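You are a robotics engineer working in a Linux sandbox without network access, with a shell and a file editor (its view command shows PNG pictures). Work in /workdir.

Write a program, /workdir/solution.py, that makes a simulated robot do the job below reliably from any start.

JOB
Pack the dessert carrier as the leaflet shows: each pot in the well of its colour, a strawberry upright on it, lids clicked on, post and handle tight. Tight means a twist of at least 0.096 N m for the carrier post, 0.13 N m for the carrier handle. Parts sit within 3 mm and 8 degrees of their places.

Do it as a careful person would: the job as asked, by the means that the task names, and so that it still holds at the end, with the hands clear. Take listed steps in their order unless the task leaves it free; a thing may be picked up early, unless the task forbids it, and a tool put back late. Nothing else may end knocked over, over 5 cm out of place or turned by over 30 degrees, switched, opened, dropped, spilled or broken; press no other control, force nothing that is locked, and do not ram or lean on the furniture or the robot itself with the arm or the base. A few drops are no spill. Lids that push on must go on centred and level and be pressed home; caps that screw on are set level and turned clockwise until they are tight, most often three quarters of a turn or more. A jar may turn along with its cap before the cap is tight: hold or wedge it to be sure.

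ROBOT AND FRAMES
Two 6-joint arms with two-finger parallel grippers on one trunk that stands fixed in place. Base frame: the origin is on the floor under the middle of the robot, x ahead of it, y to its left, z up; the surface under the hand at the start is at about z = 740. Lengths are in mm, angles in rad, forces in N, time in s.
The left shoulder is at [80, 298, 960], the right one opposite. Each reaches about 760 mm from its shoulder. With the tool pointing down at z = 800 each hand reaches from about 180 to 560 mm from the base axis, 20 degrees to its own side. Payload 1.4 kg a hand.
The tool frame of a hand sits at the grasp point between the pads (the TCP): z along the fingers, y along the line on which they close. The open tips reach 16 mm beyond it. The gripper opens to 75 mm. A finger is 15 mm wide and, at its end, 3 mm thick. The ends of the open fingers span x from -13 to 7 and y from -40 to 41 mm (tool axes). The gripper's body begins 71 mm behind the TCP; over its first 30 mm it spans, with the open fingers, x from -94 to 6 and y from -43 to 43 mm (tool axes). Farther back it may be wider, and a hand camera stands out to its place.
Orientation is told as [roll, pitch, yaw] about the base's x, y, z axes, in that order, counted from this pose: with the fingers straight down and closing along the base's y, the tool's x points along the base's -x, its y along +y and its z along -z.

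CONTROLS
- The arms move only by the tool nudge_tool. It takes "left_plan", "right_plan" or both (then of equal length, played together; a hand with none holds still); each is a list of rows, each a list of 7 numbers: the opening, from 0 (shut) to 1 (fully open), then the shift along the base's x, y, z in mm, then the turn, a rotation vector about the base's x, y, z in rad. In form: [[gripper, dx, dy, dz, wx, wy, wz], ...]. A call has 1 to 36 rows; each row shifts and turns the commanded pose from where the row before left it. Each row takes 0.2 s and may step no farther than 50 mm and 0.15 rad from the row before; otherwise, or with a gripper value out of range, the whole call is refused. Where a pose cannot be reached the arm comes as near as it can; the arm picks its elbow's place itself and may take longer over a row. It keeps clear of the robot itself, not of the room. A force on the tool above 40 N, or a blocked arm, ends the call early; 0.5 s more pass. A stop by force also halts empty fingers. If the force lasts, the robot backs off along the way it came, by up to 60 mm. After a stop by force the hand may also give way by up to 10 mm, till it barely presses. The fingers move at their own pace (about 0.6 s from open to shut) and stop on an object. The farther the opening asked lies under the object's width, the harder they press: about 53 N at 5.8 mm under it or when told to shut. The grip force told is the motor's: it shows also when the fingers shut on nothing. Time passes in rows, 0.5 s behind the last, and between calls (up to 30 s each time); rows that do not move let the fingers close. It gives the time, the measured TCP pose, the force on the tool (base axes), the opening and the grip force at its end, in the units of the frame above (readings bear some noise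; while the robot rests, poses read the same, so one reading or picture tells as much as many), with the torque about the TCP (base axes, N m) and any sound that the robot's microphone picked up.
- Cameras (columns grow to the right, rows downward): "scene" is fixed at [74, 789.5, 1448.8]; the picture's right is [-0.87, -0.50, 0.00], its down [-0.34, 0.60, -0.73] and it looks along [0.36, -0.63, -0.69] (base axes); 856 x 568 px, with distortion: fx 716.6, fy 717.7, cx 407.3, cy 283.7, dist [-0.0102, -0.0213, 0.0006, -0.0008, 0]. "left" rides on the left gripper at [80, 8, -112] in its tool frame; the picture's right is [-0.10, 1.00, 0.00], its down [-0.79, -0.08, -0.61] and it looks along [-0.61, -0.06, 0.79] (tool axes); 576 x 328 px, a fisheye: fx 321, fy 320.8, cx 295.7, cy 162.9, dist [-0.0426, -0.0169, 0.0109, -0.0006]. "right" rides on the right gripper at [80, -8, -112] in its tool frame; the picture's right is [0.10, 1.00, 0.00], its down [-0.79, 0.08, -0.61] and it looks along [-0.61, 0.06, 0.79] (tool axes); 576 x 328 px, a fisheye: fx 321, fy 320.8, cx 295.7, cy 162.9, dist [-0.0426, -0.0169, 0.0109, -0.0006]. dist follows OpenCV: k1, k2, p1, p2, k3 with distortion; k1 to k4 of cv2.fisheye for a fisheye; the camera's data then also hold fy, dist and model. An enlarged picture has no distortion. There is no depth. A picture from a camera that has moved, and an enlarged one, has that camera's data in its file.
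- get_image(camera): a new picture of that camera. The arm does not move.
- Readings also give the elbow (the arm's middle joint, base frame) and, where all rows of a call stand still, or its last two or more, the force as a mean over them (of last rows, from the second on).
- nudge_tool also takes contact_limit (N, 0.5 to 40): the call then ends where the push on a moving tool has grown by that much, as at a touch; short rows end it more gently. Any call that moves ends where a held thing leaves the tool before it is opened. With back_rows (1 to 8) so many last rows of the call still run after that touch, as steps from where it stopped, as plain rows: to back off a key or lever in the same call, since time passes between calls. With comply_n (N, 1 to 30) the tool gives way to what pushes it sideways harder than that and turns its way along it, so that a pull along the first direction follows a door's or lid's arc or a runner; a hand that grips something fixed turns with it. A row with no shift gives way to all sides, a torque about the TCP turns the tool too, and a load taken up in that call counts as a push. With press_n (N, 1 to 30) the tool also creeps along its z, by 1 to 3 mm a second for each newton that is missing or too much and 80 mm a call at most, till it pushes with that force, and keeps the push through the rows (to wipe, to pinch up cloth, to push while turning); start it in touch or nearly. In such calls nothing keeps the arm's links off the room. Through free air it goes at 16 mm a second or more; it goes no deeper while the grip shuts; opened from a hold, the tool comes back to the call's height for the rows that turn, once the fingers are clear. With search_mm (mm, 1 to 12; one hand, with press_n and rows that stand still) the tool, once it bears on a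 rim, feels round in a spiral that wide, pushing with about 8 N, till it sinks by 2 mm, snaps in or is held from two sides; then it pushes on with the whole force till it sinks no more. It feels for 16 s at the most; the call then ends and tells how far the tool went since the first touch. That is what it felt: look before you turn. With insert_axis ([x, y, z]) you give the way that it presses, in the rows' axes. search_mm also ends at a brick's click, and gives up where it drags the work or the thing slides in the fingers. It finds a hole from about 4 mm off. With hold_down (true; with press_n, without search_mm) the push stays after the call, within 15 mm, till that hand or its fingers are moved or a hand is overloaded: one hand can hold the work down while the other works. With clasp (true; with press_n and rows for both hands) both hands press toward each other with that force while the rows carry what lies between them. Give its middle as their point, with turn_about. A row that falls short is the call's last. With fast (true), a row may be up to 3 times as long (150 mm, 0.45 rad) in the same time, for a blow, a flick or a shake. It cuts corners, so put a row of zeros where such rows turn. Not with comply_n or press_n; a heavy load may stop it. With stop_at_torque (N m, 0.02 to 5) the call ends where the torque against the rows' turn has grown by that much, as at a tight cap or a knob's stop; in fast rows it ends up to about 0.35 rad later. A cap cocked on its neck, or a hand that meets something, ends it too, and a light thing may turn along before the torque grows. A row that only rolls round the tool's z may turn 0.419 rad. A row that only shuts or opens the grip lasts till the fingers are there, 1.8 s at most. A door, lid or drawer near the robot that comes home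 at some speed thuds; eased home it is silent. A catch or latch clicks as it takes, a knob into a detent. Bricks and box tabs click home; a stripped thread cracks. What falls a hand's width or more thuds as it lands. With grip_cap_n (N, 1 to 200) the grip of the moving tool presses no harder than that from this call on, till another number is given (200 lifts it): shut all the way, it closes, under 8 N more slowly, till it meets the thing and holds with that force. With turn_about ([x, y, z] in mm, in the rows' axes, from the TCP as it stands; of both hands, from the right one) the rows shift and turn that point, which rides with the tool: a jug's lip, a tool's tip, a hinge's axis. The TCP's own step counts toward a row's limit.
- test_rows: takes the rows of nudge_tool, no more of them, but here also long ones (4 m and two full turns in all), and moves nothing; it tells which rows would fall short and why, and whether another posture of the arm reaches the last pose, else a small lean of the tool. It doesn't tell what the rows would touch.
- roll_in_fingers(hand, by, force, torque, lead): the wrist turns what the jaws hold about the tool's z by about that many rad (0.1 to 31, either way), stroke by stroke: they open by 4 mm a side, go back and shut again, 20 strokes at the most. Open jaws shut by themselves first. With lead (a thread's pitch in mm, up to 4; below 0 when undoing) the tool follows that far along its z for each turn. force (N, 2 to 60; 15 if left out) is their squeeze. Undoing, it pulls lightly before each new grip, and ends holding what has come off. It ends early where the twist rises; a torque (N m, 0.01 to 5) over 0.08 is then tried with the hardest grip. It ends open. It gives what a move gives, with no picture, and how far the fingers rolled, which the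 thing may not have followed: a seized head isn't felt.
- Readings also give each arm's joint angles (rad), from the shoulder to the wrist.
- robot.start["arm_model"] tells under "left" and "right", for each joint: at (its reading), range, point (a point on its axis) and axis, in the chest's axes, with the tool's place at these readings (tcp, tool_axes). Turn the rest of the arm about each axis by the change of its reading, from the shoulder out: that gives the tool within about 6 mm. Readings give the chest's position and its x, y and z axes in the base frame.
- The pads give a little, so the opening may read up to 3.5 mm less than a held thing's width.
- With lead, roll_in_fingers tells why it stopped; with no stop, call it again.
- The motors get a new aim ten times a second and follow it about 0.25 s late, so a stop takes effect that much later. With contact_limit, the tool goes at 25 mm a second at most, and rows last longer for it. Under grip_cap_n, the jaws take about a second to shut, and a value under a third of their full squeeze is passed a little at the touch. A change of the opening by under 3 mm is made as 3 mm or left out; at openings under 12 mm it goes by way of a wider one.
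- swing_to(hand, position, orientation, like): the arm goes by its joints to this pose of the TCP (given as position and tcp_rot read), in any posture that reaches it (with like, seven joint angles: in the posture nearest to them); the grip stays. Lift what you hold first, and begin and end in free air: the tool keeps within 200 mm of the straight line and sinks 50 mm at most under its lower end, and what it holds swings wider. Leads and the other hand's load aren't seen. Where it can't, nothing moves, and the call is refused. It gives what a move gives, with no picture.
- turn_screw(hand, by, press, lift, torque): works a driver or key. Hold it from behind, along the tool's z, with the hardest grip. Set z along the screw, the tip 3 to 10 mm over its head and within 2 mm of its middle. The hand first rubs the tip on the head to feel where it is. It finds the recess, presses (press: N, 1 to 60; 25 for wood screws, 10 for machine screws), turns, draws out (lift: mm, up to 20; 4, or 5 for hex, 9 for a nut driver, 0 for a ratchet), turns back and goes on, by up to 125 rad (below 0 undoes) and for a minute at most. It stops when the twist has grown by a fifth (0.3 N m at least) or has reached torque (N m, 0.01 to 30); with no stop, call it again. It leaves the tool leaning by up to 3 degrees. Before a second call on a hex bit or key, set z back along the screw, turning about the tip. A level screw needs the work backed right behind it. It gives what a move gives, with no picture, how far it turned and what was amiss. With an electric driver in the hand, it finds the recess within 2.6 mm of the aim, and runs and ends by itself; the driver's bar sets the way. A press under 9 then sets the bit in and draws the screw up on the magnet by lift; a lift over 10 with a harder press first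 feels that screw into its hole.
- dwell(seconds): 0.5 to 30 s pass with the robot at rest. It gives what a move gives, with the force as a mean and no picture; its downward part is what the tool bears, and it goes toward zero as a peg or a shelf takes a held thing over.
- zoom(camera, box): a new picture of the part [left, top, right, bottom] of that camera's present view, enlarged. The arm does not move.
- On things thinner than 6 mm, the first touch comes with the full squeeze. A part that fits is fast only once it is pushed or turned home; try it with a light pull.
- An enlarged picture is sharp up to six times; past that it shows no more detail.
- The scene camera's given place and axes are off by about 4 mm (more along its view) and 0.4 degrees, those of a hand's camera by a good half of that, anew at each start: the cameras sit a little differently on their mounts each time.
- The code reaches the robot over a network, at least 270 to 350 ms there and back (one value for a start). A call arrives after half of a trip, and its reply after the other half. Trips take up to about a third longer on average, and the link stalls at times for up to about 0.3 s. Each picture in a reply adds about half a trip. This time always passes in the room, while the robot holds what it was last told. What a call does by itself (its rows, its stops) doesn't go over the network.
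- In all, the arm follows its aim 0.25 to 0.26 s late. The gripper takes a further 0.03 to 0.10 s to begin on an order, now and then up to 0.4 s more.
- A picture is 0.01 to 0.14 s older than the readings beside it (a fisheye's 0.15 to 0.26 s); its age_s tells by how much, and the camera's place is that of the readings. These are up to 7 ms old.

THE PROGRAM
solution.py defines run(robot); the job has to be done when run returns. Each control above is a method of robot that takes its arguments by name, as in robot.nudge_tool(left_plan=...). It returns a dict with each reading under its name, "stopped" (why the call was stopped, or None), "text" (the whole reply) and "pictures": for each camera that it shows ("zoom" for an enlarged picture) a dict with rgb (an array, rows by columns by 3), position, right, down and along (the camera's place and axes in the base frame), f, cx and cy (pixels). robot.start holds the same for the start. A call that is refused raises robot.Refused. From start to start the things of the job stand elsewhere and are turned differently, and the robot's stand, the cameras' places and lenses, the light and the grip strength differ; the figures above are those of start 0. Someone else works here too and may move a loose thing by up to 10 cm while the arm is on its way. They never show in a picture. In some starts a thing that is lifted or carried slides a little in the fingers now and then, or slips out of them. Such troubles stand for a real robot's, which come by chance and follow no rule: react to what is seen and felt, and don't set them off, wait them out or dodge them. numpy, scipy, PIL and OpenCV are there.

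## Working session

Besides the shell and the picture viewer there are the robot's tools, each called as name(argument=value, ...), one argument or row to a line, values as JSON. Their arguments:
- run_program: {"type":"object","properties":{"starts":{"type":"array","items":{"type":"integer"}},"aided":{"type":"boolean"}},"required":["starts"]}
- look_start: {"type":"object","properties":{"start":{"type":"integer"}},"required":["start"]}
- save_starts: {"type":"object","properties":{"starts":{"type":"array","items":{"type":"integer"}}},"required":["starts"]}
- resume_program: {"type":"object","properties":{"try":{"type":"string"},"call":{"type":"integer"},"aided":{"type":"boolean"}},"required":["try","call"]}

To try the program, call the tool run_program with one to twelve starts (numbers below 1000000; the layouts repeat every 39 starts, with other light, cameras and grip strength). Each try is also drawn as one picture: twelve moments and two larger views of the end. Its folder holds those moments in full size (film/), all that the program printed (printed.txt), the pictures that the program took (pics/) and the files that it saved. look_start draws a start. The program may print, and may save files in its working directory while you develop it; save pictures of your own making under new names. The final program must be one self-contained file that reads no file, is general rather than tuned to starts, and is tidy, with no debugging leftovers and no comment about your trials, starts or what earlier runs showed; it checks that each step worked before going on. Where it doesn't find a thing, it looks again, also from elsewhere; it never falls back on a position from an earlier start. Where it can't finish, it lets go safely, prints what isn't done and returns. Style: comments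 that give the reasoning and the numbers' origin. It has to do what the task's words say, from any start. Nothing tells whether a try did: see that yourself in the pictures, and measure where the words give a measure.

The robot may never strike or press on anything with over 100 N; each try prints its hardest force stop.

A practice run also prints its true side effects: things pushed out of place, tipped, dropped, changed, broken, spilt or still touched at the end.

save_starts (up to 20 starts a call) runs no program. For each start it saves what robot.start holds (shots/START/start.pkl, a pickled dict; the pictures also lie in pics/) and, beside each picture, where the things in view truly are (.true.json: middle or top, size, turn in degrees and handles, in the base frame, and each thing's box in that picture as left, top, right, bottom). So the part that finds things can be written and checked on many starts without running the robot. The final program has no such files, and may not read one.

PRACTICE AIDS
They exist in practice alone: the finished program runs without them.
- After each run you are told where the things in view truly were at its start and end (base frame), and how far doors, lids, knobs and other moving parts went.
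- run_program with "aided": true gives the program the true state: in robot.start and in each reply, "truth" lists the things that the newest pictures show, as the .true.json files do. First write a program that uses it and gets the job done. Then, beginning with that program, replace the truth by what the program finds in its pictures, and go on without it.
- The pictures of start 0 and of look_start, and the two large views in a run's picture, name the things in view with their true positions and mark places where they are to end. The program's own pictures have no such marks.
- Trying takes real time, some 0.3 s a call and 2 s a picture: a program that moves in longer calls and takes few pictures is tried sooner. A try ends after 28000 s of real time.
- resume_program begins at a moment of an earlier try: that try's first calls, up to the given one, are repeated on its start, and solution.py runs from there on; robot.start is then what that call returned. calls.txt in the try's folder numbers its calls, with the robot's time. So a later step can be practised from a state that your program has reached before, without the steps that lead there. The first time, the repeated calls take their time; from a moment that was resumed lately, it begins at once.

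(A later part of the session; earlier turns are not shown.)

```bash
cd /workdir && tail -c +29001 src/f_hands.py
```

```text
ck=50):
        thing, arm.held = arm.held, None
        thing.frame = arm.tool() @ thing.hold
        arm.rest()
        arm.grip(33 if thing.kind is BERRY else min(arm.width + 12, OPEN))  # any wider, the fingers would jam in a pot
        arm.glide(arm.line(arm.tool(), backed(arm.tool(), back)), speed=16)
        return thing

    def free_places(self, radius, avoid=()):
        """Grid points where the table is bare and nothing stands within a radius."""
        free = cv2.distanceTransform(self.table_top().astype(np.uint8), cv2.DIST_L2, 5) * GRID_STEP > radius + 6
        for one in self.columns() + list(avoid):
            free &= beside(GRID, one) > radius + 24
        return GRID[free]

    def free_place(self, arm, towards, avoid):
        """The best pose on the table for the held thing: easy for this arm to put it in, and for another to take it from."""
        thing = arm.held
        places = self.free_places(thing.kind.radius, avoid)
        own, other = (norm(places - one.root[:2]) for one in (arm, towards))
        costs = (abs(other - 380) + 2 * np.maximum(own - 480, 0) + 0.2 * norm(places - arm.tool()[:2, 3])) / 100
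        shapes, best = grasps(GRIPS[thing.kind], GRIPS[thing.kind].yaws[::1 + 2 * (not thing.kind.period)]), (BLOCKED, None)
        uses = LEAN_COSTS[:, None] / 4
        if thing.kind.lying[2, 2] < 0.5 and thing.kind.period:  # it is yet to be stood up
            uses = uses + righting_costs(thing.kind)
        # Where the hand reaches lower than the thing, that has to drop the last few mm.
        level = TABLE + max(1.5 - apply(inv(thing.hold), hand_points(GRIPS[thing.kind].width + 9))[:, 2].min(), 0)
        for tried in range(60):
            if not len(places) or best[0] < costs.min() + 1.5 + 0.2 * tried:
                break
            target = upright(*places[costs.argmin()], level)
            rates = self.rate_put(arm, thing.kind, target, self.put_poses(thing, target), 10)
            for k in np.argsort(rates)[:9 if thing.kind.period else 1]:
                frame = target @ upright(0, 0, 0, YAWS[k])
                if costs.min() + rates[k] < best[0]:
                    again = (self.rate_pick(towards, thing, frame @ shapes, avoid) + uses).min()
                    best = min(best, (costs.min() + rates[k] + again, frame), key=lambda one: one[0])
            far = norm(places - target[:2, 3]) > 35
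            places, costs = places[far], costs[far]
        say("place", thing.kind.name, round(best[0], 1), tried, best[1] is not None and best[1][:2, 3])  # DEV
        if best[1] is None:
            raise Trouble(f"there is no room to put the {thing.kind.name} down")
        return best[1]

    def put_down(self, arm, towards=None, avoid=()):
        """Set the held thing on a free part of the table, within easy reach of an arm."""
        self.use(arm)
        thing, frame = arm.held, self.free_place(arm, towards or arm, avoid)
        self.travel(arm, raised(frame @ inv(thing.hold), 22))
        self.check_hold(arm)
        self.sight_held(arm.look())
        self.lower(arm, frame)
        self.let_go(arm)
        thing.frame, thing.trust, thing.doubt = upright(*thing.frame[:2, 3], yaw=yaw_of(thing.frame)), 2.5, 3
        self.sighted.append(thing)

    def empty_hands(self, but=None):
        """Put down what the hands hold, except a thing of one kind; gives the arm that holds that."""
        for arm in self.arms:
            if arm.held and arm.held.kind is not but:
                self.put_down(arm)
        return next((arm for arm in self.arms if arm.held), None)

    def choose(self, costs, shapes, thing):
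        """The arm and the grasp that cost least; costs go by arm, lean and yaw."""
        k, lean, yaw = np.unravel_index(costs.argmin(), costs.shape)
        say("plan", thing.kind.name, thing.frame[:3, 3], round(costs.min(), 1), k, LEANS[lean], yaw)  # DEV
        if costs.min() >= BLOCKED:
            raise OutOfReach(f"the {thing.kind.name} is out of reach")
        return self.arms[k], shapes[lean, yaw]

    def fetch(self, kind, uses=0.0, chosen=None):
        """Pick up a thing of a kind, or the chosen one; uses[arm, lean, yaw] is the cost of the work that it is wanted for.

        What can't be picked up in a way that does for the work is first put down in a better place.
        """
        self.empty_hands()
        shapes, barred = holds(kind)
        direct = uses + np.array([LEAN_COSTS[:, None] + barred for _ in self.arms])
        staged = direct.min() + 4 + LEAN_COSTS[:, None] / 8 + barred
        for _ in range(12):
            things = [one for one in self.sighted + self.packed if one is chosen] if chosen else self.search(kind)
            if not things:
                break
            picks = np.array([[self.rate_pick(arm, one, one.frame @ self.over_rim(one, shapes)) for arm in self.arms] for one in things])
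            best = (picks + np.minimum(direct, staged)).min((1, 2, 3)).argmin()
            thing, pick = things[best], picks[best]
            if kind is BERRY and not (chosen or thing.inspected):  # from any one side, a tipped berry may pass for upright
                self.recover(thing)
            elif (pick + barred).min() >= BLOCKED and not chosen:
                self.make_room(thing)
            else:
                at_once = (pick + direct).min() <= (pick + staged).min()
                arm, shape = self.choose(pick + (direct if at_once else staged), self.over_rim(thing, shapes), thing)
                if self.take(arm, thing, shape):
                    self.packed = [one for one in self.packed if one is not thing]
                    self.lift(arm)
                    if at_once:
                        return arm
                    self.put_down(arm, self.arms[direct.min((1, 2)).argmin()])
                elif kind in FALLS and thing not in self.sighted + self.packed:
                    self.recover(thing)
        raise Trouble(f"the {kind.name} could not be picked up")

    def over_rim(self, thing, shapes):
        """The grasps for a thing; round a berry on a pot, the open fingers have to stay above the rim."""
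        return raised(shapes, 3.0 * bool(thing.kind.upright is BERRY and self.stacked(thing.frame)))

    def recover(self, thing):
        """See how a thing lies, and if it has fallen, stand it up: in stages, where the hand can't turn it so far at once."""
        kind = thing.kind.upright
        for _ in range(6):
            if not self.inspect(thing) or thing.kind is kind:
                return
            shapes = self.over_rim(thing, holds(thing.kind)[0])
            picks = np.array([self.rate_pick(arm, thing, thing.frame @ shapes) for arm in self.arms])
            if picks.min() >= BLOCKED:
                self.make_room(thing)
                continue
            arm, shape = self.choose(picks + LEAN_COSTS[:, None] / 4 + righting_costs(thing.kind), shapes, thing)
            if self.take(arm, thing, shape):
                self.lift(arm, 50)
                self.sight_held(arm.look())
                cost, thing.kind, thing.hold = righted(thing.kind, thing.hold)
                say("righted", cost, thing.kind.lying[:3, 2])  # DEV
                self.put_down(arm)
                if cost < 20:
                    thing.kind = kind
                    return
        raise Trouble(f"the fallen {kind.name} could not be stood up")

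    def light_things(self):
        return self.loose(PACK, *POTS.values(), BERRY, LID)

    def make_room(self, thing):
        """Set the nearest neighbour of a thing aside; if there is none, the sighting itself is likely false."""
        apart = {one: norm((one.frame - thing.frame)[:2, 3]) for one in self.light_things() if one.kind is not thing.kind}
        other = min(apart, key=apart.get, default=None)
        if other is None or apart[other] > 150:
            self.dismiss(thing)
        else:
            self.put_down(self.fetch(other.kind, chosen=other), avoid=[column(Body(lathe([(130, 0)], thing.frame[:3, 3])))])
```

```bash
cd /workdir && cat src/g_job.py
```

```text
# ------------------------------------------------------------------- the job

class Fitting(NamedTuple):
    """How a part goes on, in mm: its seat's height in the base's frame, and heights above that seat."""
    seat: float
    clear: float   # to pass over what it goes onto
    entry: float   # where it meets the rim of its hole
    within: float  # how exactly it has to be aimed there
    slack: float = 3.0  # how far from its seat it may be seen afterwards


FITTINGS = {POST: Fitting(PLATE_TOP, 12, 12, 0.7), PACK: Fitting(PLATE_TOP, 121, POST_SHOULDER, 1.0),
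            **dict.fromkeys(POTS.values(), Fitting(PLATE_TOP, 12.3, 9.4, 1.5)),
            BERRY: Fitting(PLATE_TOP + FLUFF_TOP, 8.5, 0, 0.9, 1.9), LID: Fitting(PLATE_TOP + 51, 31, 9, 0.8),
            DISC: Fitting(106.3, 29, 29, 0.7, 7), HANDLE: Fitting(124.3, 12, 12, 0.7)}
# N m: half as much again as the job asks, since the joints' friction blurs the reading.
TWIST = {POST: 0.17, HANDLE: 0.2}
# rad a row. A stop comes a row late: on the smooth post the pads slip, but the handle has to be turned slowly.
TURN_STEP = {POST: 0.088, HANDLE: 0.035}
LEAST_TURN = 6 * np.pi  # both threads run for four turns: what sticks much sooner is cocked, not tight
BASE_WEIGHT = 7.5  # N
TOWER = Body(rounded_box((78, 78, 124), 30, (0, 0, 0)))  # the room that the packed carrier takes


def strokes(costs):
    """From the costs of the poses at YAWS: the cost and the angle of the best clockwise stroke from each."""
    worst = np.maximum.accumulate([np.roll(costs, k, axis=-1) for k in range(19)])[1:]
    scores = np.moveaxis(worst, 0, -1) + 0.3 * np.arange(17, -1, -1)
    return scores.min(-1), YAWS[scores.argmin(-1) + 1]


class Packer(Hands):
    """The steps of the leaflet."""

    def sweeping(self, shift):
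        """The ground that the base sweeps on a shift."""
        centre, *plan = column(self.base.solids()[0])
        return [(centre + share * shift, *plan) for share in np.linspace(0, 1, 8)]

    def base_site(self):
        """The shift that brings the base within easy reach of both arms, and the things that lie in its way."""
        plate, light = column(self.base.solids()[0]), self.light_things()
        taken = ~self.table_top() & (norm(GRID - plate[0]) < 420) & (beside(GRID, plate) > 14)
        for thing in light:
            taken &= norm(GRID - thing.frame[:2, 3]) > thing.kind.radius + 16
        points = np.vstack([[thing.frame[:2, 3] for thing in light] or np.zeros((0, 2)), GRID[taken]])
        needed = np.r_[[thing.kind.radius + 12 for thing in light], np.full(taken.sum(), 6)]
        needed = np.minimum(needed, beside(points, plate) - 2)  # what is close already may stay so
        best = np.inf, None
        for shift in sorted(around(240)[::3, ::3].reshape(-1, 2), key=norm):
            reach = np.array([norm(plate[0] + shift - arm.root[:2]) for arm in self.arms])
            # Beyond 470 mm an arm can't give the handle half a turn; each thing moved is some risk.
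            cost = ((np.maximum(reach - 450, 0) / 60) ** 2).sum() + 20 * (reach.min() > 470) + 1.5 * shift.any() + norm(shift) / 200
            if cost < best[0]:
                met = np.min([beside(points, one) for one in self.sweeping(shift)], 0) < needed
                if not met[len(light):].any() and cost + 1.5 * met.sum() < best[0]:
                    best = cost + 1.5 * met.sum(), (shift, list(itertools.compress(light, met)))
        say("site", round(best[0], 1), plate[0], best[1][0], [t.kind.name for t in best[1][1]])  # DEV
        return best[1]

    def draw_base_near(self):
        """If the base stands too far off, clear its way and carry it by its stud, just off the table."""
        self.empty_hands()
        shapes = grasps(GRIPS[BASE], YAWS)
        for _ in range(4):
            shift, in_way = self.base_site()
            if not shift.any():
                return
            goal = shifted(self.base.frame, [*shift, 0])
            for thing in in_way:
                self.put_down(self.fetch(thing.kind, chosen=thing), avoid=self.sweeping(shift))
            costs = np.array([self.rate_pick(arm, self.base, self.base.frame @ shapes)
                              + self.rate(arm, goal @ shapes, OPEN / 2, self.columns([self.base]), lambda t: [backed(t, 60)])
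                              for arm in self.arms])
            arm, shape = self.choose(costs + LEAN_COSTS[:, None], shapes, self.base)
            if self.take(arm, self.base, shape):
                self.note_lifted(self.base)
                start, end = arm.tool(), shifted(arm.tool(), [*shift, 0])
                stations = [start, raised(start, 10), raised(end, 10), end]
                path = np.vstack([arm.q, arm.q, *(arm.line(*leg) for leg in itertools.pairwise(stations))])
                path = np.vstack([path, path[-1], path[-1]])
                borne = np.minimum(np.arange(len(path)), np.arange(len(path))[::-1]).clip(0, 3) / 3
                bear = [arm.push(q, -BASE_WEIGHT * share, self.base.hold[:3, 3]) for q, share in zip(path, borne)]
                done = arm.follow(path, False, bear)
                say("carried", done, gap(arm.tool(), end) * DEG, arm.force, arm.width)  # DEV
                self.let_go(arm, 70)
                self.move_base(upright(*self.base.frame[:2, 3], yaw=yaw_of(self.base.frame)))
                self.sight_base(arm.look())
                if norm(gap(self.base.frame, goal)[:2]) < 15:
                    return
        raise Trouble("the carrier base could not be brought within reach")

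    def clear_round_base(self):
        """Set aside, while the hand can still get at them, the things that the packed carrier would hem in."""
        tower = [column(body) for body in placed([TOWER], self.base.frame)]
        for thing in self.loose():
            tools = thing.frame @ grasps(GRIPS[thing.kind], GRIPS[thing.kind].yaws)
            if min(self.rate_pick(arm, thing, tools, tower, self.loose()).min() for arm in self.arms) >= BLOCKED:
                try:
                    self.put_down(self.fetch(thing.kind, chosen=thing), avoid=tower)
                except OutOfReach:  # its neighbours are in the way; they will be gone in its turn
                    pass

    def rate_seat(self, arm, kind, seat, tools):
        """The cost of putting a part on its seat from each of some poses, and of its first turn if it has a thread."""
        costs = self.rate_put(arm, kind, self.base.frame @ seat, tools, FITTINGS[kind].clear)
        return strokes(costs)[0] if kind in TWIST else costs

    def uses(self, kind, seat):
        tools = self.base.frame @ seat @ grasps(GRIPS[kind], YAWS)
        blind = (kind is PACK) * (LEANS > 0.6)  # from over the post, a camera that leans more looks past the base
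        slant = (kind is BERRY) * 4 * LEANS.clip(0)  # no hole guides a berry, and the steeper the view the truer the aim
        return np.array([self.rate_seat(arm, kind, seat, tools).min(1) + BLOCKED * blind + slant for arm in self.arms])

    def best_turn(self, arm, kind, seat, tools):
        """Which of the poses at YAWS is best for putting a part on its seat."""
        # Most of the base is in view when the camera looks inward over the well.
        costs = self.rate_seat(arm, kind, seat, tools) - 0.01 * (tools[:, :3, 0] @ self.base.frame[:3, :3] @ (seat[:3, 3] * [1, 1, 0]))
        say("put", round(costs.min(), 1), costs.argmin())  # DEV
        if costs.min() > BLOCKED - 1:
            raise Trouble(f"the place of the {kind.name} is out of reach")
        return costs.argmin()

    def sight_under(self, view, thing):
        """The base's pose for the work with a part; the disc hides it, so there the sighting before has to do."""
        return self.base.latest if thing.kind is DISC else self.sight_base(view, thing)

    def present(self, arm, seat):
        """Bring the held part over its seat and measure both; gives the pose to put it in."""
        thing, target = arm.held, self.base.frame @ seat
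        tools = self.put_poses(thing, target)
        k = self.best_turn(arm, thing.kind, seat, tools)
        hover = raised(tools[k], FITTINGS[thing.kind].clear + 16)
        self.travel(arm, hover if thing.kind is DISC else self.overlooking(arm, hover, target))
        self.check_hold(arm)
        view = arm.look()
        self.sight_held(view)
        target = self.sight_under(view, thing) @ seat @ upright(0, 0, 0, YAWS[k])
        hover = raised(target @ inv(thing.hold), FITTINGS[thing.kind].clear + 14)
        if norm(gap(hover, arm.tool())[:2]) > 4:
            self.move(arm, hover, 25)
        return target

    def rehearse(self, kind, seat, uses):
        """Sight the base with an empty hand from where the part will be put on; that arm alone is then fit for it."""
        part = self.search(kind)[0]
        picks = [self.rate_pick(arm, part, part.frame @ grasps(GRIPS[kind], YAWS)).min(1).clip(0, 4) for arm in self.arms]
        k, lean = np.unravel_index((uses + picks + LEAN_COSTS).argmin(), uses.shape)
        arm, tools = self.arms[k], self.base.frame @ seat @ grasps(GRIPS[kind], YAWS)[lean]
        self.use(arm)
        arm.opening = OPEN
        hover = raised(tools[self.best_turn(arm, kind, seat, tools)], FITTINGS[kind].clear + 16)
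        self.travel(arm, self.overlooking(arm, hover, self.base.frame))
        self.sight_base(arm.look())
        uses[1 - k] = BLOCKED

    def overlooking(self, arm, tool, target):
        """The pose drawn back toward its camera's side until the camera sees the base under the target."""
        foot, back = np.r_[target[:2, 3], TABLE + PLATE_TOP], tool[:3, 0] * [1, 1, 0]
        for _ in range(10):
            _, down, along = apply(inv(tool @ arm.mount), foot)
            further = shifted(tool, 10 * back / norm(back))
            if down / along > -0.33 or not self.roomy(arm, further, 12):
                break
            tool = further
        return tool

    def release(self, arm, seat):
        """Let go of a part at its seat, and see that it has come to rest there."""
        thing = self.let_go(arm, 60)
        thing.seat = seat @ upright(0, 0, 0, yaw_of(thing.frame) - yaw_of(self.base.frame))
        thing.frame = self.base.frame @ thing.seat
        self.packed.append(thing)
        if thing.kind in TWIST:
            return
        view = arm.look()
        base = self.sight_under(view, thing)
        thing.frame = base @ thing.seat
        fit = self.sight(view, thing, (3, 0.4 if thing.kind is BERRY else 2, 0.01, 0))  # a berry can't hang on a rim
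        if fit.support < 0.55:
            fit = best_fit([fit, self.sight(view, thing, (8, 5, 0.1, 0), reaches=(24, 12, 6, 3, 2))])
        miss = gap(inv(base) @ fit.frame, thing.seat)
        say("CHECK", thing.kind.name, round(fit.support, 2), fit.count, miss * DEG)  # DEV
        keep("check " + thing.kind.name, view, fit.frame, fit.seen)  # DEV
        if fit.support < 0.35:
            self.packed.remove(thing)
            if thing.kind in FALLS:
                self.recover(thing)
                if thing in self.sighted and norm((thing.frame - base @ seat)[:2, 3]) < 30:  # it is there, but askew
                    self.forget(thing)
                    thing.seat = inv(self.base.frame) @ thing.frame
                    self.packed.append(thing)
            raise Trouble(f"the {thing.kind.name} has not stayed in its place")
        if norm(miss[:2]) > FITTINGS[thing.kind].slack or miss[2] > 4.5 or norm(miss[3:5]) > 0.1:
            thing.seat = nudged(thing.seat, miss)
            self.move_base(self.base.frame)
            raise Trouble(f"the {thing.kind.name} is not well in its place")

    def put_in(self, kind, at=(0, 0)):
        """Put a part on its seat: the one in hand or askew there from a try before, or else one from the table."""
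        fitting = FITTINGS[kind]
        seat = pose((*at[:2], fitting.seat))
        arm = self.empty_hands(but=kind)
        if arm is None:
            askew = next((one for one in self.packed if one.kind is kind and norm((one.seat - seat)[:2, 3]) < 30), None)
            uses = self.uses(kind, seat)
            if kind is DISC and not askew:
                self.rehearse(kind, seat, uses)
            arm = self.fetch(kind, uses[..., None], askew)
        target = self.present(arm, seat)
        arm.snapped = False
        self.lower(arm, target, fitting.entry, fitting.within)
        if kind is BERRY:
            self.centre(arm, seat)
        elif kind is LID:
            self.click(arm, target)
        elif kind in TWIST:
            self.start_thread(arm, target)
        elif self.height_over(arm, target) > 5.5:  # a part that has tipped in the fingers reads high
            raise Trouble(f"the {kind.name} does not go all the way down")
        self.release(arm, seat)

    def centre(self, arm, seat):
        """No hole guides a berry. But while it rests on the fluff its height is sure, so a picture tells how far off it is."""
        thing = arm.held
        for _ in range(4):
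            view, now = arm.look(), arm.tool() @ thing.hold
            place = (self.sight_base(view, thing) @ seat)[:3, 3]
            fit = locate(view, BERRY, pose((*now[:2, 3], place[2]), now[:3, :3]), (2.5, 0.3, 0.02, 0), (10, 6, 3, 2))
            say("centre", round(fit.support, 2), fit.count, fit.frame[:3, 3] - place, now[:3, 3] - place)  # DEV
            keep("centre", view, fit.frame, fit.seen)  # DEV
            if fit.support < 0.45 or norm((fit.frame[:3, 3] - place)[:2]) < 1.1:
                return
            thing.hold = inv(arm.tool()) @ fit.frame
            point = thing.hold[:3, 3]
            arm.dip(point, place[2] + 5)
            arm.aim(point, place, 0.6)
            arm.dip(point, place[2] + 0.7, TOUCH)  # the new hold already counts in the arm's give

    def click(self, arm, target):
        """Press a lid home, which takes about 12 N. On its pot it no longer bends, so it can be gripped firmly."""
        point = arm.held.hold[:3, 3]
        arm.grip(0, 25)
        for force in (6, 9, 12, 15, 18, 22):
            q = arm.dipped(point, apply(arm.tool(), point)[2] - 1)
            arm.follow([q, q], False, arm.push(q, force, point))
            say("press", force, gap(arm.tool() @ arm.held.hold, target) * DEG, arm.force, arm.width, arm.snapped)  # DEV
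            # A lid that stays high is cocked on the rim, and one that sinks without a click slides in the fingers.
            if arm.snapped or not -6 < self.height_over(arm, target) < 2.9:
                break
        if not arm.snapped:
            raise Trouble("the lid does not click on")

    def turn(self, arm, target, push):
        """Turn the held part clockwise as far as the arm goes; gives the angle at which it came tight, if it did."""
        thing = arm.held
        now = arm.tool() @ thing.hold
        target = pose((*target[:2, 3], now[2, 3] - 0.3), target[:3, :3]) @ upright(0, 0, 0, yaw_of(now) - yaw_of(target))
        angle = strokes(self.rate(arm, self.put_poses(thing, target), GRIPS[thing.kind].width + 9, self.columns([thing]),
                                  lambda t: [backed(t, 25), backed(t, 60)]))[1][0]
        path = arm.solve(self.put_poses(thing, target, -np.linspace(0, angle, int(angle / TURN_STEP[thing.kind]) + 2)[1:]))
        done = arm.follow(path, False, [arm.push(q, push, thing.hold[:3, 3]) for q in path], stop_at_torque=TWIST[thing.kind])
        say("turn", round(np.degrees(angle)), done, gap(arm.tool() @ thing.hold, target) * DEG, arm.force, arm.torque, arm.width, arm.reply[arm.name + "_torque"], (arm.command - arm.q) * 1e3)  # DEV
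        turned = abs(gap(arm.tool() @ thing.hold, target)[5])
        thing.turned += turned
        return np.inf if done else turned

    def start_thread(self, arm, target):
        arm.held.turned = 0.0
        self.turn(arm, target, 4)
        before = self.height_over(arm, target)
        point = arm.held.hold[:3, 3]
        arm.follow([arm.dipped(point, target[2, 3] + before + 7)] * 2, False)
        say("pull", round(before, 1), round(self.height_over(arm, target), 1), arm.force)  # DEV
        if self.height_over(arm, target) > before + 4.5:
            raise Trouble(f"the {arm.held.kind.name} has not caught its thread")

    def tighten(self, kind):
        """Turn a part on, stroke by stroke, until it has come tight and a fresh stroke finds it so at once."""
        self.empty_hands()
        thing = next(one for one in self.packed if one.kind is kind)
        shapes, angles = grasps(GRIPS[kind], YAWS), [np.inf]
        for _ in range(24):
            costs = np.array([strokes(self.rate_pick(arm, thing, thing.frame @ shapes))[0] for arm in self.arms])
            arm, shape = self.choose(costs + LEAN_COSTS[:, None] + BLOCKED * ~np.isin(YAWS, GRIPS[kind].yaws), shapes, thing)
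            if self.take(arm, thing, shape):
                angles.append(self.turn(arm, thing.frame, 3))
                self.let_go(arm, 40)
                thing.seat = pose(thing.seat[:3, 3]) @ upright(0, 0, 0, yaw_of(thing.frame) - yaw_of(self.base.frame))
                self.move_base(self.base.frame)
                if angles[-2] < np.inf and angles[-1] < 0.45 and thing.turned > LEAST_TURN:
                    return
        raise Trouble(f"the {kind.name} does not come tight")

    def stand_handle(self):
        """The handle lies on its side. One hand holds it up by its bar's end, and the other takes it from the top."""
        giver = self.fetch(LAID_HANDLE, BLOCKED * np.r_[0, 0, np.ones(len(SPARE_HOLDS))])
        taker = giver.partner
        self.sight_held(giver.look())
        hold = giver.held.hold @ HANDLE_LYING
        # The taker's fingers widen away from its camera, so the camera goes to the giver's end of the bar.
        shape = grasp(GRIPS[HANDLE], np.pi * (inv(hold)[0, 3] > 0), 0.0)
        meeting = self.meeting({giver: inv(hold), taker: shape})
        self.travel(giver, meeting @ inv(hold))
        self.check_hold(giver)
        handle = Thing(HANDLE, giver.tool() @ hold, 0)
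        taker.opening = GRIPS[HANDLE].opening
        self.travel(taker, backed(handle.frame @ shape, 140))
        self.move(taker, backed(handle.frame @ shape, LOOK_BACK), 25)
        fingers = placed(hand_screens(giver.width), giver.tool())
        view = taker.look()
        fit = locate(view, HANDLE, handle.frame, (4, 4, 0.02, 0.02), (14, 8, 4, 2), fingers)
        say("offer", round(fit.support, 2), fit.count, fit.x * DEG)  # DEV
        keep("offer", view, fit.frame, fit.seen)  # DEV
        handle.frame = fit.frame
        if not self.reach_for(taker, handle, shape, (2, 2, 0.01, 0.02), fingers):
            raise Trouble("the handle could not be passed from hand to hand")
        self.kinds = KINDS + [HANDLE]
        self.let_go(giver, 110)
        self.park(giver)
        uses = self.uses(HANDLE, pose(UP * FITTINGS[HANDLE].seat))
        say("uses", uses)  # DEV
        if uses[self.arms.index(taker), LEANS == 0] > uses.min() + 2:
            self.put_down(taker, self.arms[uses.min(1).argmin()])

    def put_handle_on(self):
        if self.wanted(HANDLE) and self.search(HANDLE, LAID_HANDLE)[0].kind is LAID_HANDLE:
            self.stand_handle()
        self.put_in(HANDLE)

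    def meeting(self, shapes):
        """A pose in the air that both arms can hold, each from its own side."""
        axes = np.array([rot(yaw * UP) @ rot([roll, 0, 0]) @ rot([0, pitch, 0]) for yaw in YAWS[::2]
                         for roll in np.arange(-1.2, 1.3, 0.3) for pitch in (-0.5, -0.25, 0, 0.25, 0.5)])
        frames = np.array([pose((x, y, z), one) for x in (300, 360, 420) for y in (-80, 0, 80) for z in (950, 1000) for one in axes])
        room, apart = np.inf, 0
        for arm, shape in shapes.items():
            for back in (0, 140):
                room = np.minimum(room, arm.room(arm.solve(backed(frames @ shape, back))))
            apart = apart - arm.side * (frames @ shape @ pose(-TCP_FROM_WRIST))[:, 1, 3]
        score = 2.5 * np.minimum(room, 0.3) + np.minimum(apart - 200, 0) / 300 + 0.1 * frames[:, 2, 2]
        for k in np.argsort(-score)[:200]:
            if room[k] > 0 and all(self.roomy(arm, frames[k] @ shape, 29) for arm, shape in shapes.items()):
                say("meeting", frames[k], room[k], apart[k])  # DEV
                return frames[k]
        raise Trouble("the hands can't meet")
```

```bash
cd /workdir && cat src/h_run.py; cat src/d_things.py
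```

```text
    def steps(self):
        """The leaflet's steps in their order, each with what it is to bring about."""
        def in_well(kind, colour):
            return lambda: self.put_in(kind, self.well(colour))

        return [("find the parts", self.survey),
                ("account for all of them", self.take_stock),
                ("bring the base within reach", self.draw_base_near),
                ("clear the ground round the base", self.clear_round_base),
                ("put the post on", lambda: self.put_in(POST)),
                ("tighten the post", lambda: self.tighten(POST)),
                ("put the cool pack over the post", lambda: self.put_in(PACK)),
                *((f"put the {colour} pot in its well", in_well(POTS[colour], colour)) for colour in FLAVOURS),
                *((f"put a strawberry on the {colour} pot", in_well(BERRY, colour)) for colour in FLAVOURS),
                *((f"click a lid onto the {colour} pot", in_well(LID, colour)) for colour in FLAVOURS),
                ("put the keeper disc on", lambda: self.put_in(DISC)),
                ("put the handle on", self.put_handle_on),
                ("tighten the handle", lambda: self.tighten(HANDLE)),
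                ("draw the hands back", lambda: self.park(*self.arms))]

    def withdraw(self, keep_hold):
        """Get the hands clear after a step has failed; a part in hand is kept, or set down on the table."""
        for arm in self.arms:
            if arm.held and not self.still_holds(arm):
                arm.held = None
            if arm.held and arm.held in (self.base, *self.packed):
                self.let_go(arm)
            if arm.tool()[2, 3] < 950:
                self.move(arm, arm.above(arm.tool(), 960), 14)
        for arm in self.arms:
            # The disc would hide the base, and a lid may be gripped too hard to go on.
            if arm.held and (not keep_hold or arm.held.kind in (DISC, LID, LAID_HANDLE)):
                self.put_down(arm)

    def attempt(self, step):
        """Do a step; gives the last trouble if it fails.

        A part in hand gets a second try at once; all other tries begin with a fresh look at everything.
        """
        trouble = None
        for tried in range(TRIES):
            try:
                if tried:
                    self.withdraw(keep_hold=tried % 2)
                if tried > any(arm.held for arm in self.arms) and self.base:
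                    self.resurvey()
                step()
                return None
            except (Trouble, self.robot.Refused) as error:
                trouble = error
                say("TROUBLE", error)  # DEV
                print("T", len(LOG.L), error)  # DEV
        return trouble


TRIES = 5


def run(robot):
    packer = Packer(robot)
    steps = packer.steps()
    steps = dev_steps(packer, steps)  # DEV
    for index, (_, step) in enumerate(steps):
        trouble = packer.attempt(step)
        checkpoint(packer, _)  # DEV
        if trouble:
            try:
                packer.withdraw(keep_hold=False)
                packer.park(*packer.arms)
            except (Trouble, robot.Refused) as error:
                print(f"The hands could not be drawn back: {error}.")
            print(f"Stopped because {trouble}. Not done: {'; '.join(name for name, _ in steps[index:])}.")
            return
    print("The carrier is packed.")
# -------------------------------------------------------------------- things

GRID_STEP = 4.0
GRID = np.stack(np.meshgrid(np.arange(100, 920, GRID_STEP), np.arange(-800, 800, GRID_STEP), indexing="ij"), -1)


@functools.lru_cache(20)
def grid_pixels(view, camera, height):
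    eye = np.frombuffer(camera).reshape(4, 4)[:3, 3]
    uv = view.project(np.dstack([GRID, np.full(GRID.shape[:2], TABLE + height)])).astype(np.float32)
    near = norm(GRID - eye[:2]) < 1.9 * (eye[2] - TABLE - height)  # not at a grazing angle
    return uv, (view.visible(uv) & near).astype(np.float32)


def ground(view, names, height):
    """The share of some colours over the grid, taken to lie at a height above the table, and where it is in view."""
    uv, seen = grid_pixels(view, view.frame.tobytes(), height)
    return view.share(names, uv) * seen, seen


def largest_patch(mask):
    _, labels, stats, _ = cv2.connectedComponentsWithStats(mask.astype(np.uint8))
    return mask & (labels == 1 + np.argmax(np.r_[stats[1:, cv2.CC_STAT_AREA], 0]))


def average(image, kernel):
    return cv2.filter2D(image, -1, kernel, borderType=cv2.BORDER_CONSTANT)


def around(reach):
    steps = np.arange(-int(reach / GRID_STEP), int(reach / GRID_STEP) + 1) * GRID_STEP
    return np.stack(np.meshgrid(steps, steps, indexing="ij"), -1)


def ring(inner, outer):
    return lambda at: (norm(at) >= inner) & (norm(at) <= outer)


def patch(half_x, half_y, x=0, y=0):
    return lambda at: (abs(at - (x, y)) <= (half_x, half_y)).all(-1)


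def border(half_x, half_y, width):
    return lambda at: patch(half_x + width, half_y + width)(at) & ~patch(half_x, half_y)(at)


class Kind:
    """A kind of thing. Its frame is in the middle of its underside, z up as it stands when packed.

    bodies give its outline and solids what it hides. marks are (height, region, colours, weight):
    the weighted shares of colours in regions of level planes add up to about 1 where it stands.
    A lopsided thing has several looks, as it may face any way.
    """

    def __init__(self, name, number, radius, height, bodies, marks, solids=None, period=None, rests=np.eye(4), stacked=False):
        self.name, self.number, self.radius, self.height = name, number, radius, height
        self.bodies, self.marks, self.period, self.rests, self.kernels = bodies, marks, period, rests, None
        self.solids = solids or [Body(lathe([(radius, 0), (radius, height)]))]
        self.own_screens, self.looks = bodies if stacked else [], [bodies]
        self.upright, self.lying = self, np.eye(4)  # for a fallen thing: its kind proper, and that one's frame in this one's

    def spot(self, view, least, where=np.ones(GRID.shape[:2], bool), level=0.0):
        """The places on a part of the grid where a view matches the marks, best first; `level` is the underside's height."""
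        cells = np.argwhere(where & (ground(view, self.marks[0][2], level + self.marks[0][0])[0] > 0.5))
        if len(cells) < 5:
            return []
        area = around(1.45 * self.radius + 28)
        crop = tuple(slice(max(low - len(area), 0), high + len(area)) for low, high in zip(cells.min(0), cells.max(0)))
        maps = [[one[crop] for one in ground(view, names, level + height)] for height, _, names, _ in self.marks]
        yaws = np.linspace(0, self.period, int(self.period * self.radius / 12), endpoint=False) if self.period else [0.0]
        if self.kernels is None:
            self.kernels = np.array([[region(area @ rot(yaw * UP)[:2, :2]) for _, region, _, _ in self.marks]
                                     for yaw in yaws], np.float32)
            self.kernels /= self.kernels.sum((2, 3), keepdims=True)
        # A first, rough score over all yaws at once picks the places worth a closer look.
        rough, grid, found = self.score(maps, self.kernels.mean(0)) * where[crop], GRID[crop], []
        for _ in range(self.number + 2):
            cell = np.array(np.unravel_index(rough.argmax(), rough.shape))
            if rough[tuple(cell)] < (0.1 if self.period else least):
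                break
            rough[norm(grid - grid[tuple(cell)]) < max(1.5 * self.radius, 30)] = 0
            slack = int(self.radius / 3 / GRID_STEP) if self.period else 0
            window, near = (tuple(slice(max(c - reach, 0), c + reach + 1) for c in cell)
                            for reach in (len(area) // 2 + slack, slack))
            scores, part = np.zeros((len(yaws), *rough.shape), np.float32), [(a[window], b[window]) for a, b in maps]
            for score, kernels in zip(scores, self.kernels):
                score[window] = self.score(part, kernels)
            scores = scores[(slice(None), *near)]
            k, row, column = np.unravel_index(scores.argmax(), scores.shape)
            if scores.max() > least:
                found.append((float(scores.max()), upright(*grid[near][row, column], yaw=yaws[k]) @ self.rests))
        return sorted(found, key=lambda one: -one[0])

    def score(self, maps, kernels):
        return sum(mark[3] * average(share, kernel) / np.maximum(average(seen, kernel), 0.6)
                   for (share, seen), mark, kernel in zip(maps, self.marks, kernels))


# Sizes in mm, measured in close pictures.
PLATE_HALF, PLATE_TOP, RING_TOP, STUD_TOP = 95.0, 16.0, 28.3, 28.0
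WELLS = np.array([(47.35, 47.35, PLATE_TOP), (-47.35, 47.35, PLATE_TOP), (-47.35, -47.35, PLATE_TOP), (47.35, -47.35, PLATE_TOP)])
FLUFF_TOP, POST_SHOULDER, BOARD_TOP, MAT_TOP, PEG_OFFSET = 51.5, 93.0, 8.0, 6.0, 75.0
STEM, BAR_MIDDLE = 26.5, 35.2

RING_COLOURS = FLAVOURS + ("floor",)
WOOD, METAL, GLOOM = ("wood", "yellow"), ("white", "grey", "black", "brown"), ("black", "grey")
RINGS = [Body(lathe([(32.95, 0), (32.95, 11.7), (32.35, 12.3)], well), RING_COLOURS, ("white",), 48) for well in WELLS]
HOLES = [Hole(lathe([(27.8, 0), (27.8, 9.4), (30.8, 12.3)], well), ("white",), RING_COLOURS, 36) for well in WELLS]
PLATE = Body(rounded_box((PLATE_HALF, PLATE_HALF, 8), 3.4, (0, 0, 8)), ("white",), ("table",), 80)


def on_rings(at):
    return abs(norm(abs(at) - WELLS[0, :2]) - 30) < 5


BASE = Kind("base", 1, 95, RING_TOP, [PLATE] + RINGS + HOLES,
            [(20, on_rings, RING_COLOURS, 0.7), (20, lambda at: patch(92, 92)(at) & ~on_rings(at), ("white",), 0.6),
             (20, lambda at: patch(92, 92)(at) & ~on_rings(at), RING_COLOURS + ("table", "wood"), -0.6),
             (20, border(100, 100, 10), ("white",), -0.3)], [PLATE] + RINGS, np.pi / 2)
POTS = {colour: Kind(colour + " pot", 1, 27, 60, [Body(lathe([(24.9, FLUFF_TOP)]), (colour,), faint=True)],
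                     [(50, ring(0, 23), (colour,), 0.85), (28, ring(0, 20), (colour,), 0.3),
                      (50, ring(29, 40), (colour,), -0.5), (0, ring(50, 55), (colour,), -0.7)])
        for colour in FLAVOURS}
PACK = Kind("cool pack", 1, 27, 68,
            [Body(lathe([(24, 0), (27.1, 3), (27.1, 65.2), (24, 68.3)]), ("blue",), count=70),
             Hole(lathe([(9.7, 68.3)]), None, ("blue",), 24, faint=True)],
            [(66, ring(12, 25), ("blue",), 0.6), (4, ring(0, 24), ("blue",), 0.5), (66, ring(30, 40), ("blue",), -0.4)])
# A strawberry's sections (radius, height, shift): its tip leans to one side, and each section is a rounded triangle.
SECTIONS = np.array([(8.3, 0, -0.7), (11.0, 3.3, -0.5), (13.1, 7.3, -0.3), (13.3, 12.3, 0.2), (12.1, 17.3, 1.0),
                     (10.3, 21.8, 2.0), (8.1, 25.3, 2.9), (5.8, 27.8, 3.8), (2.4, 29.5, 4.6)])
BULGE = 1 + 0.067 * np.sin(2 * RING) - 0.034 * np.cos(3 * RING) + 0.019 * np.sin(3 * RING)
BERRY_FLESH = np.vstack([lathe([(r, 0)]) * BULGE[:, None] + (x, 0, z) for r, z, x in SECTIONS])[::2]
BERRY = Kind("strawberry", 4, 14, 30, [Body(lathe(SECTIONS[:, :2]), ("red",), count=40)],
             [(14, ring(0, 11), ("red",), 1.0), (14, ring(22, 32), ("red", "pink", "white"), -1.0)])
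BERRY.looks = [[Body(BERRY_FLESH @ rot(yaw * UP), ("red",), count=40)] for yaw in RING[::4]]
LID = Kind("lid", 4, 30.5, 38,
           [Body(lathe([(30.6, 0), (30.6, 10.3), (29.9, 11.3)]), ("white", "grey"), faint=True),
            Hole(lathe([(23.9, 9.8), (23.9, 11.3)]), None, ("white",), 36)],
           [(11, ring(24, 30), ("white",), 1.2), (11, ring(0, 18), ("white",), -0.6), (11, ring(35, 42), ("white",), -0.6)],
           [Body(lathe([(30.5, 0), (30.5, 11)])), Body(lathe([(25, 11), (24, 30), (12, 38)]))])
DISC = Kind("keeper disc", 1, 82, 18,
            [Body(lathe([(82.4, 0), (82.4, 3.5)]), WOOD, count=90), Body(lathe([(16, 17.5)]), WOOD, count=30, faint=True),
             Hole(lathe([(4.3, 17.5)]), None, WOOD, 12, faint=True)],
            [(4, ring(50, 80), WOOD, 1.0), (4, ring(86, 104), WOOD, -1.5)],
            [Body(lathe([(82, 0), (82, 4)])), Body(lathe([(16, 4), (16, 18)]))])
POST = Kind("post", 1, 9, 121,
            [Body(lathe([(3.7, 100), (3.7, 120), (3, 121)]), METAL, count=30, faint=True),
             Body(lathe([(7.6, 0), (9, 1.5), (9, 91.5), (7.6, POST_SHOULDER)]), count=60)],
            [(8, ring(10, 22), ("green",), 0.55), (124, ring(0, 4), METAL, 0.25), (113, ring(0, 4), METAL, 0.25),
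             (101, ring(0, 8), METAL, 0.35), (116, ring(17, 22), METAL, -0.5)],
            [Body(lathe([(9, 0), (9, POST_SHOULDER)])), Body(lathe([(4, POST_SHOULDER), (4, 121)]))],
            rests=pose((0, 0, BOARD_TOP)), stacked=True)
# In the hand: the post's silhouette hardly shows a slide along it, and dark fluff glints grey from so near.
HELD_LOOKS = {POST: POST.bodies + [Rim(lathe([(9, 91.3)]), METAL, count=48, faint=True)],
              POTS["brown"]: [Body(lathe([(24.9, FLUFF_TOP)]), ("brown", *GLOOM), faint=True)]}
HANDLE_BODIES = [Body(rounded_box((36.3, 10.1, 8.8), 6, (0, 0, BAR_MIDDLE)), GLOOM),
                 Body(lathe([(10.9, 0), (10.9, STEM)]), GLOOM, count=36)]
HANDLE = Kind("handle", 1, 36, 44, HANDLE_BODIES,
              [(40, patch(33, 7), GLOOM, 1.0), (40, border(42, 26, 10), GLOOM, -0.7)], HANDLE_BODIES, np.pi, stacked=True)
# A lying handle's frame is under the middle of its bar; its thicker stem tips it by 3 degrees.
HANDLE_LYING = pose((0, -35, 11), rot([-np.radians(93), 0, 0]))
LAID_BODIES = [Body(apply(HANDLE_LYING, body.points), GLOOM, count=body.count) for body in HANDLE_BODIES]
LAID_HANDLE = Kind("handle", 1, 36, 22, LAID_BODIES,
                   [(11, patch(33, 7, 0, 10), GLOOM, 0.7), (11, patch(8, 10, 0, -12), GLOOM, 0.4),
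                    (11, border(44, 30, 10), GLOOM, -0.9),
                    (11, lambda at: patch(9, 9, 28, -18)(at) | patch(9, 9, -28, -18)(at), GLOOM, -0.3)],
                   LAID_BODIES, 2 * np.pi, pose((0, 11, 0)), stacked=True)
KINDS = [POST, PACK, *POTS.values(), BERRY, LID, DISC, LAID_HANDLE]

# What makes a sighting: the least score of the marks, and share and number of outline points found.
PROOF = {**dict.fromkeys(KINDS, (0.6, 0.45, 14)), **dict.fromkeys(POTS.values(), (0.72, 0.6, 20)),
         POST: (0.9, 0.55, 24), HANDLE: (0.6, 0.6, 30), LAID_HANDLE: (0.6, 0.65, 30)}


class Fall(NamedTuple):
    """What there is to know of a kind of thing that has fallen over, in mm and degrees."""
    colour: str
    bodies: list
    middle: float  # of its coloured part, along its axis; it is gripped there
    width: float
    patch: float   # the radius of that part
    rests: list    # the tilts, and turns about its axis, at which it comes to rest; first one on its side
    rights: int    # let go at up to this tilt, it falls back upright, or at least not onto its side


FALLS = {**{kind: Fall(colour, [Body(lathe([(24.9, 2), (24.9, FLUFF_TOP)]), tuple({colour, "brown"}))], 27, 54, 28,
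                       [(90, 0), (50, 0), (0, 0), (180, 0)], 10)
            for colour, kind in POTS.items()},
         PACK: Fall("blue", PACK.bodies[:1], 34, 54, 32, [(90, 0), (50, 0), (0, 0)], 5),
         BERRY: Fall("red", [Body(BERRY_FLESH, ("red", "pink", "brown"), count=40)], 12, 27, 14,
                     [(104, 100), (120, -110), (115, -135), (115, 135), (91, 20), (40, 0), (0, 0)], 40),
         LID: Fall("white", [LID.bodies[0], Hole(lathe([(27.6, 0), (23.9, 9.8), (23.9, 11.3)]), None, ("white",), 36)],
                   5.6, 61, 32, [(109, 0), (0, 0), (180, 0)], 40),
         POST: Fall("white", [POST.bodies[0], Body(POST.bodies[1].points, METAL, faint=True)], 47, 18, 46,
                    [(90, 0), (0, 0)], 0)}


def placed(bodies, frame):
    return [type(body)(apply(frame, body.points), body.inside, body.outside, body.count, body.faint) for body in bodies]


def best_fit(fits):
    return max(fits, key=lambda fit: fit.score)


def locate(view, kind, frame, spread, reaches=(8, 4, 2.5, 2), screens=()):
    """Fit a thing's outline to a view, from a guess of its pose; screens are bodies, in the room, that may hide it.

    spread tells how far off the guess may be: sideways and in height (mm), in tilt and in yaw (rad).
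    """
    screens, to_camera = placed(screens, inv(frame)) + kind.own_screens, inv(view.frame)
    sideways, height, tilt, yaw = spread
    fit = best_fit(Fit(lambda x: [(view, to_camera @ nudged(frame, x), bodies, screens)],
                       [sideways, sideways, height, tilt, tilt, yaw if kind.period else 1e-6], reaches)
                   for bodies in (kind.looks if norm(gap(frame, view.frame)[:3]) < 250 else [kind.bodies]))
    fit.frame = nudged(frame, fit.x)
    return fit


def proven(kind, fit, share=1.0):
    return fit.support > share * PROOF[kind][1] and fit.count >= share * PROOF[kind][2]
```

```bash
cd /workdir && cat seg.sh lg.sh tr.py; ./seg.sh 039_start283 535 720 170 | grep -v '^.*travel' | head -90
```

```text
#!/bin/sh
# seg.sh run from to [width]
awk -v a=$2 -v b=$3 '$1>=a && $1<=b' runs/$1/dev.txt | grep -vE "^[0-9]* (travel|aim)" | sed 's/  */ /g; s/\[ /[/g; s/ \]/]/g' | awk '{k=$1" "$2; if(k!=p||$2!="base")print; p=k}' | cut -c1-${4:-130}
#!/bin/sh
# lg.sh run pattern [width]
grep -E "$2" runs/$1/dev.txt | sed 's/  */ /g; s/\[ /[/g; s/ \]/]/g' | cut -c1-${3:-150}
import pickle,numpy as np
def truths(run):
    L=pickle.load(open(f'/workdir/runs/{run}/log.pkl','rb'))
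    return [(i,r['truth']) for i,(n,k,r) in enumerate(L) if r.get('truth')],L
if __name__=='__main__':
    import sys
    T,L=truths(sys.argv[1]); a,b=int(sys.argv[3]),int(sys.argv[4]); last={}
    for i,t in T:
        if a<=i<=b:
            for o in t:
                if sys.argv[2] in o['name']:
                    k=(o['name'],tuple(np.round(o['centre'])),o.get('tilt'))
                    if k not in last: last[k]=1; print(i,o['name'],o['centre'],o.get('yaw'),o.get('tilt'))
535 near 0.91 86 [0.43 -0.89 -0.43 0.02 0.02 0.]
539 pinch 50.8 1.8
542 pinch 49.5 4.2
542 grip lid 49.5 4.2 -0.6 [0.36 -0.82 0.44 0.07 -0.1 0.1]
543 put 0.5 2
546 held lid 0.69 58 [-0.41 -0.08 1. 0.01 0.46 -0.] 0
546 base 0.59 108 [-0.85 -0.28 0.8 0.12 0.1 0.18] [0.58 0.39 0.64 0.24 0.27 0.34]
551 dip [0. 0.] [-0.22 -1.12 7.04 -0.75 0.38 -0.01] [-1. -1.55 3.7]
553 held lid 0.78 66 [0.06 0.18 -1.14 -0.13 -0.9 0.03] 0
557 dip [1.73 1.] [2.21 0.43 5.19 -0.12 -0.86 -0.1] [-0.96 -1.11 5.07]
558 lower [1.85 0.6 4.98 -0.05 -0.76 -0.14] [0.24 0.29 7.78]
561 press 6 [1.81 0.38 4.55 -0.1 -0.77 -0.14] [-1.52 -1.43 7.58] 50.8 False
561 TROUBLE the lid does not click on
562 place lid 0.4 1 [388. -108.]
564 held lid 0.8 69 [2.01 -0.01 -1.36 -0.03 8.85 0.01] 2
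567 dip [0. 0.] [0.88 0.65 1.2 -0.01 -0.02 0.08] [-0.89 -0.33 3.57]
600 base 0.0 0 [0. 0. 0. 0. 0. 0.] [4. 4. 3. 0.46 0.46 1.72]
600 plan lid [388.75 -107.35 740.] 0.0 1 0.26 34
602 hover lid [0.29 0.66 0.36 -0. -0.01 -0.]
604 near 0.98 93 [-0.45 0.16 0.31 -0. 0. 0.]
609 pinch 49.5 4.5
609 grip lid 49.5 4.5 -0.2 [-0.56 -0.56 -0.67 -0.18 0.13 0.06]
610 put 0.5 2
612 held lid 0.67 57 [-0.77 -0.1 0.66 0.01 0.03 -0.] 0
612 base 0.6 109 [1.33 -1.69 0.76 -0.09 -0.12 -0.22] [0.58 0.36 0.61 0.23 0.29 0.31]
616 dip [0. 0.] [0.55 -0.23 6.84 -0.6 0.18 -0.03] [-0.97 -1.19 3.37]
618 held lid 0.72 61 [-1.17 0.17 0.54 0. -0.79 -0.01] 0
619 dip [1.73 1.] [0.9 0.12 1.29 -0.59 -0.13 -0.] [-0.36 -1.07 3.36]
620 lower [0.58 0.36 1.26 -0.52 -0.04 0.02] [0.06 -1.38 4.15]
623 press 6 [0.9 0.87 0.35 -0.46 -0.07 0.02] [-0.73 -1.5 6.59] 50.8 False
624 SOUND snap
624 press 9 [1.11 1.35 0.15 -0.4 -0.08 0.02] [-1.06 -1.87 10.73] 50.8 True
628 base 0.8 110 [0.25 -0.08 0.16 -0.05 -0.14 -0.04] [0.52 0.42 0.71 0.25 0.31 0.3]
628 CHECK lid 0.88 84 [-0.18 -0.84 1. 0. -0.04 -0.]
628 CKPT click a lid onto the pink pot None
628 plan lid [229.08 -495.58 739.76] 0.1 1 0.26 28
630 hover lid [1.94 -1.14 -0.64 0.03 0.01 -0.]
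632 near 0.97 93 [0.47 -0.44 0.11 0.01 -0. -0.]
636 pinch 48.5 5.2
639 pinch 49.2 3.3
639 grip lid 49.2 3.3 0.3 [-0.02 0.53 -0.94 0.16 0.15 0.13]
640 put -0.1 18
641 STOPPED nudge_tool stopped in row 30 (right hand): the held thing left the tool; the commanded pose is now the measured one
643 TROUBLE the right arm did not get to its goal
675 base 0.0 0 [0. 0. 0. 0. 0. 0.] [4. 4. 3. 0.46 0.46 1.72]
675 plan lid [414.57 -55.65 740.23] 0.0 0 0.26 31
678 unspotted 0.09 6
685 stray lid 0.55 [664. -188. 748.]
685 stray lid 0.54 [668. 180. 748.]
685 stray lid 0.51 [612. -152. 784.]
685 stray lid 0.41 [648. -76. 757.]
685 plan lid [227.24 -244.11 740.05] 0.9 1 0.0 4
687 hover lid [1.23 2.51 -0.15 -0. -0.01 -0.]
689 near 0.82 78 [0.21 -0.16 0.43 -0. -0.01 -0.]
693 pinch 50.0 2.4
693 grip lid 50.0 2.4 -0.9 [-0.06 -0.98 0.07 -0.12 0.03 -0.15]
694 put 0.1 8
696 held lid 0.82 67 [0.12 -0.09 0.12 0.05 0.15 -0.] 0
696 base 0.81 202 [2.02 1.31 1.28 0.25 -0.32 -0.14] [0.32 0.27 0.48 0.22 0.3 0.21]
700 dip [0. 0.] [-1.3 -1.06 1.59 -0.85 0.64 -0.27] [-0.91 -0.54 2.87]
701 lower [-0.65 -0.62 1.75 -0.79 0.51 -0.27] [-0.76 -0.35 4.17]
704 press 6 [-0.53 -0.48 1.46 -0.76 0.48 -0.27] [-0.79 -0.6 6.07] 50.2 False
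705 press 9 [-0.73 -0.75 1.11 -0.8 0.52 -0.33] [-0.41 -0.2 9.79] 50.2 False
706 SOUND snap
706 press 12 [-0.71 -0.69 0.31 -0.88 0.59 -0.29] [-1.68 -1.19 13.96] 50.2 True
710 base 0.72 288 [-0.16 0.19 0.76 0.34 -0.25 0.12] [0.34 0.27 0.48 0.22 0.27 0.19]
710 CHECK lid 0.91 86 [-0.85 -0.35 0.24 -0.04 -0.05 0.]
710 CKPT click a lid onto the purple pot None
```

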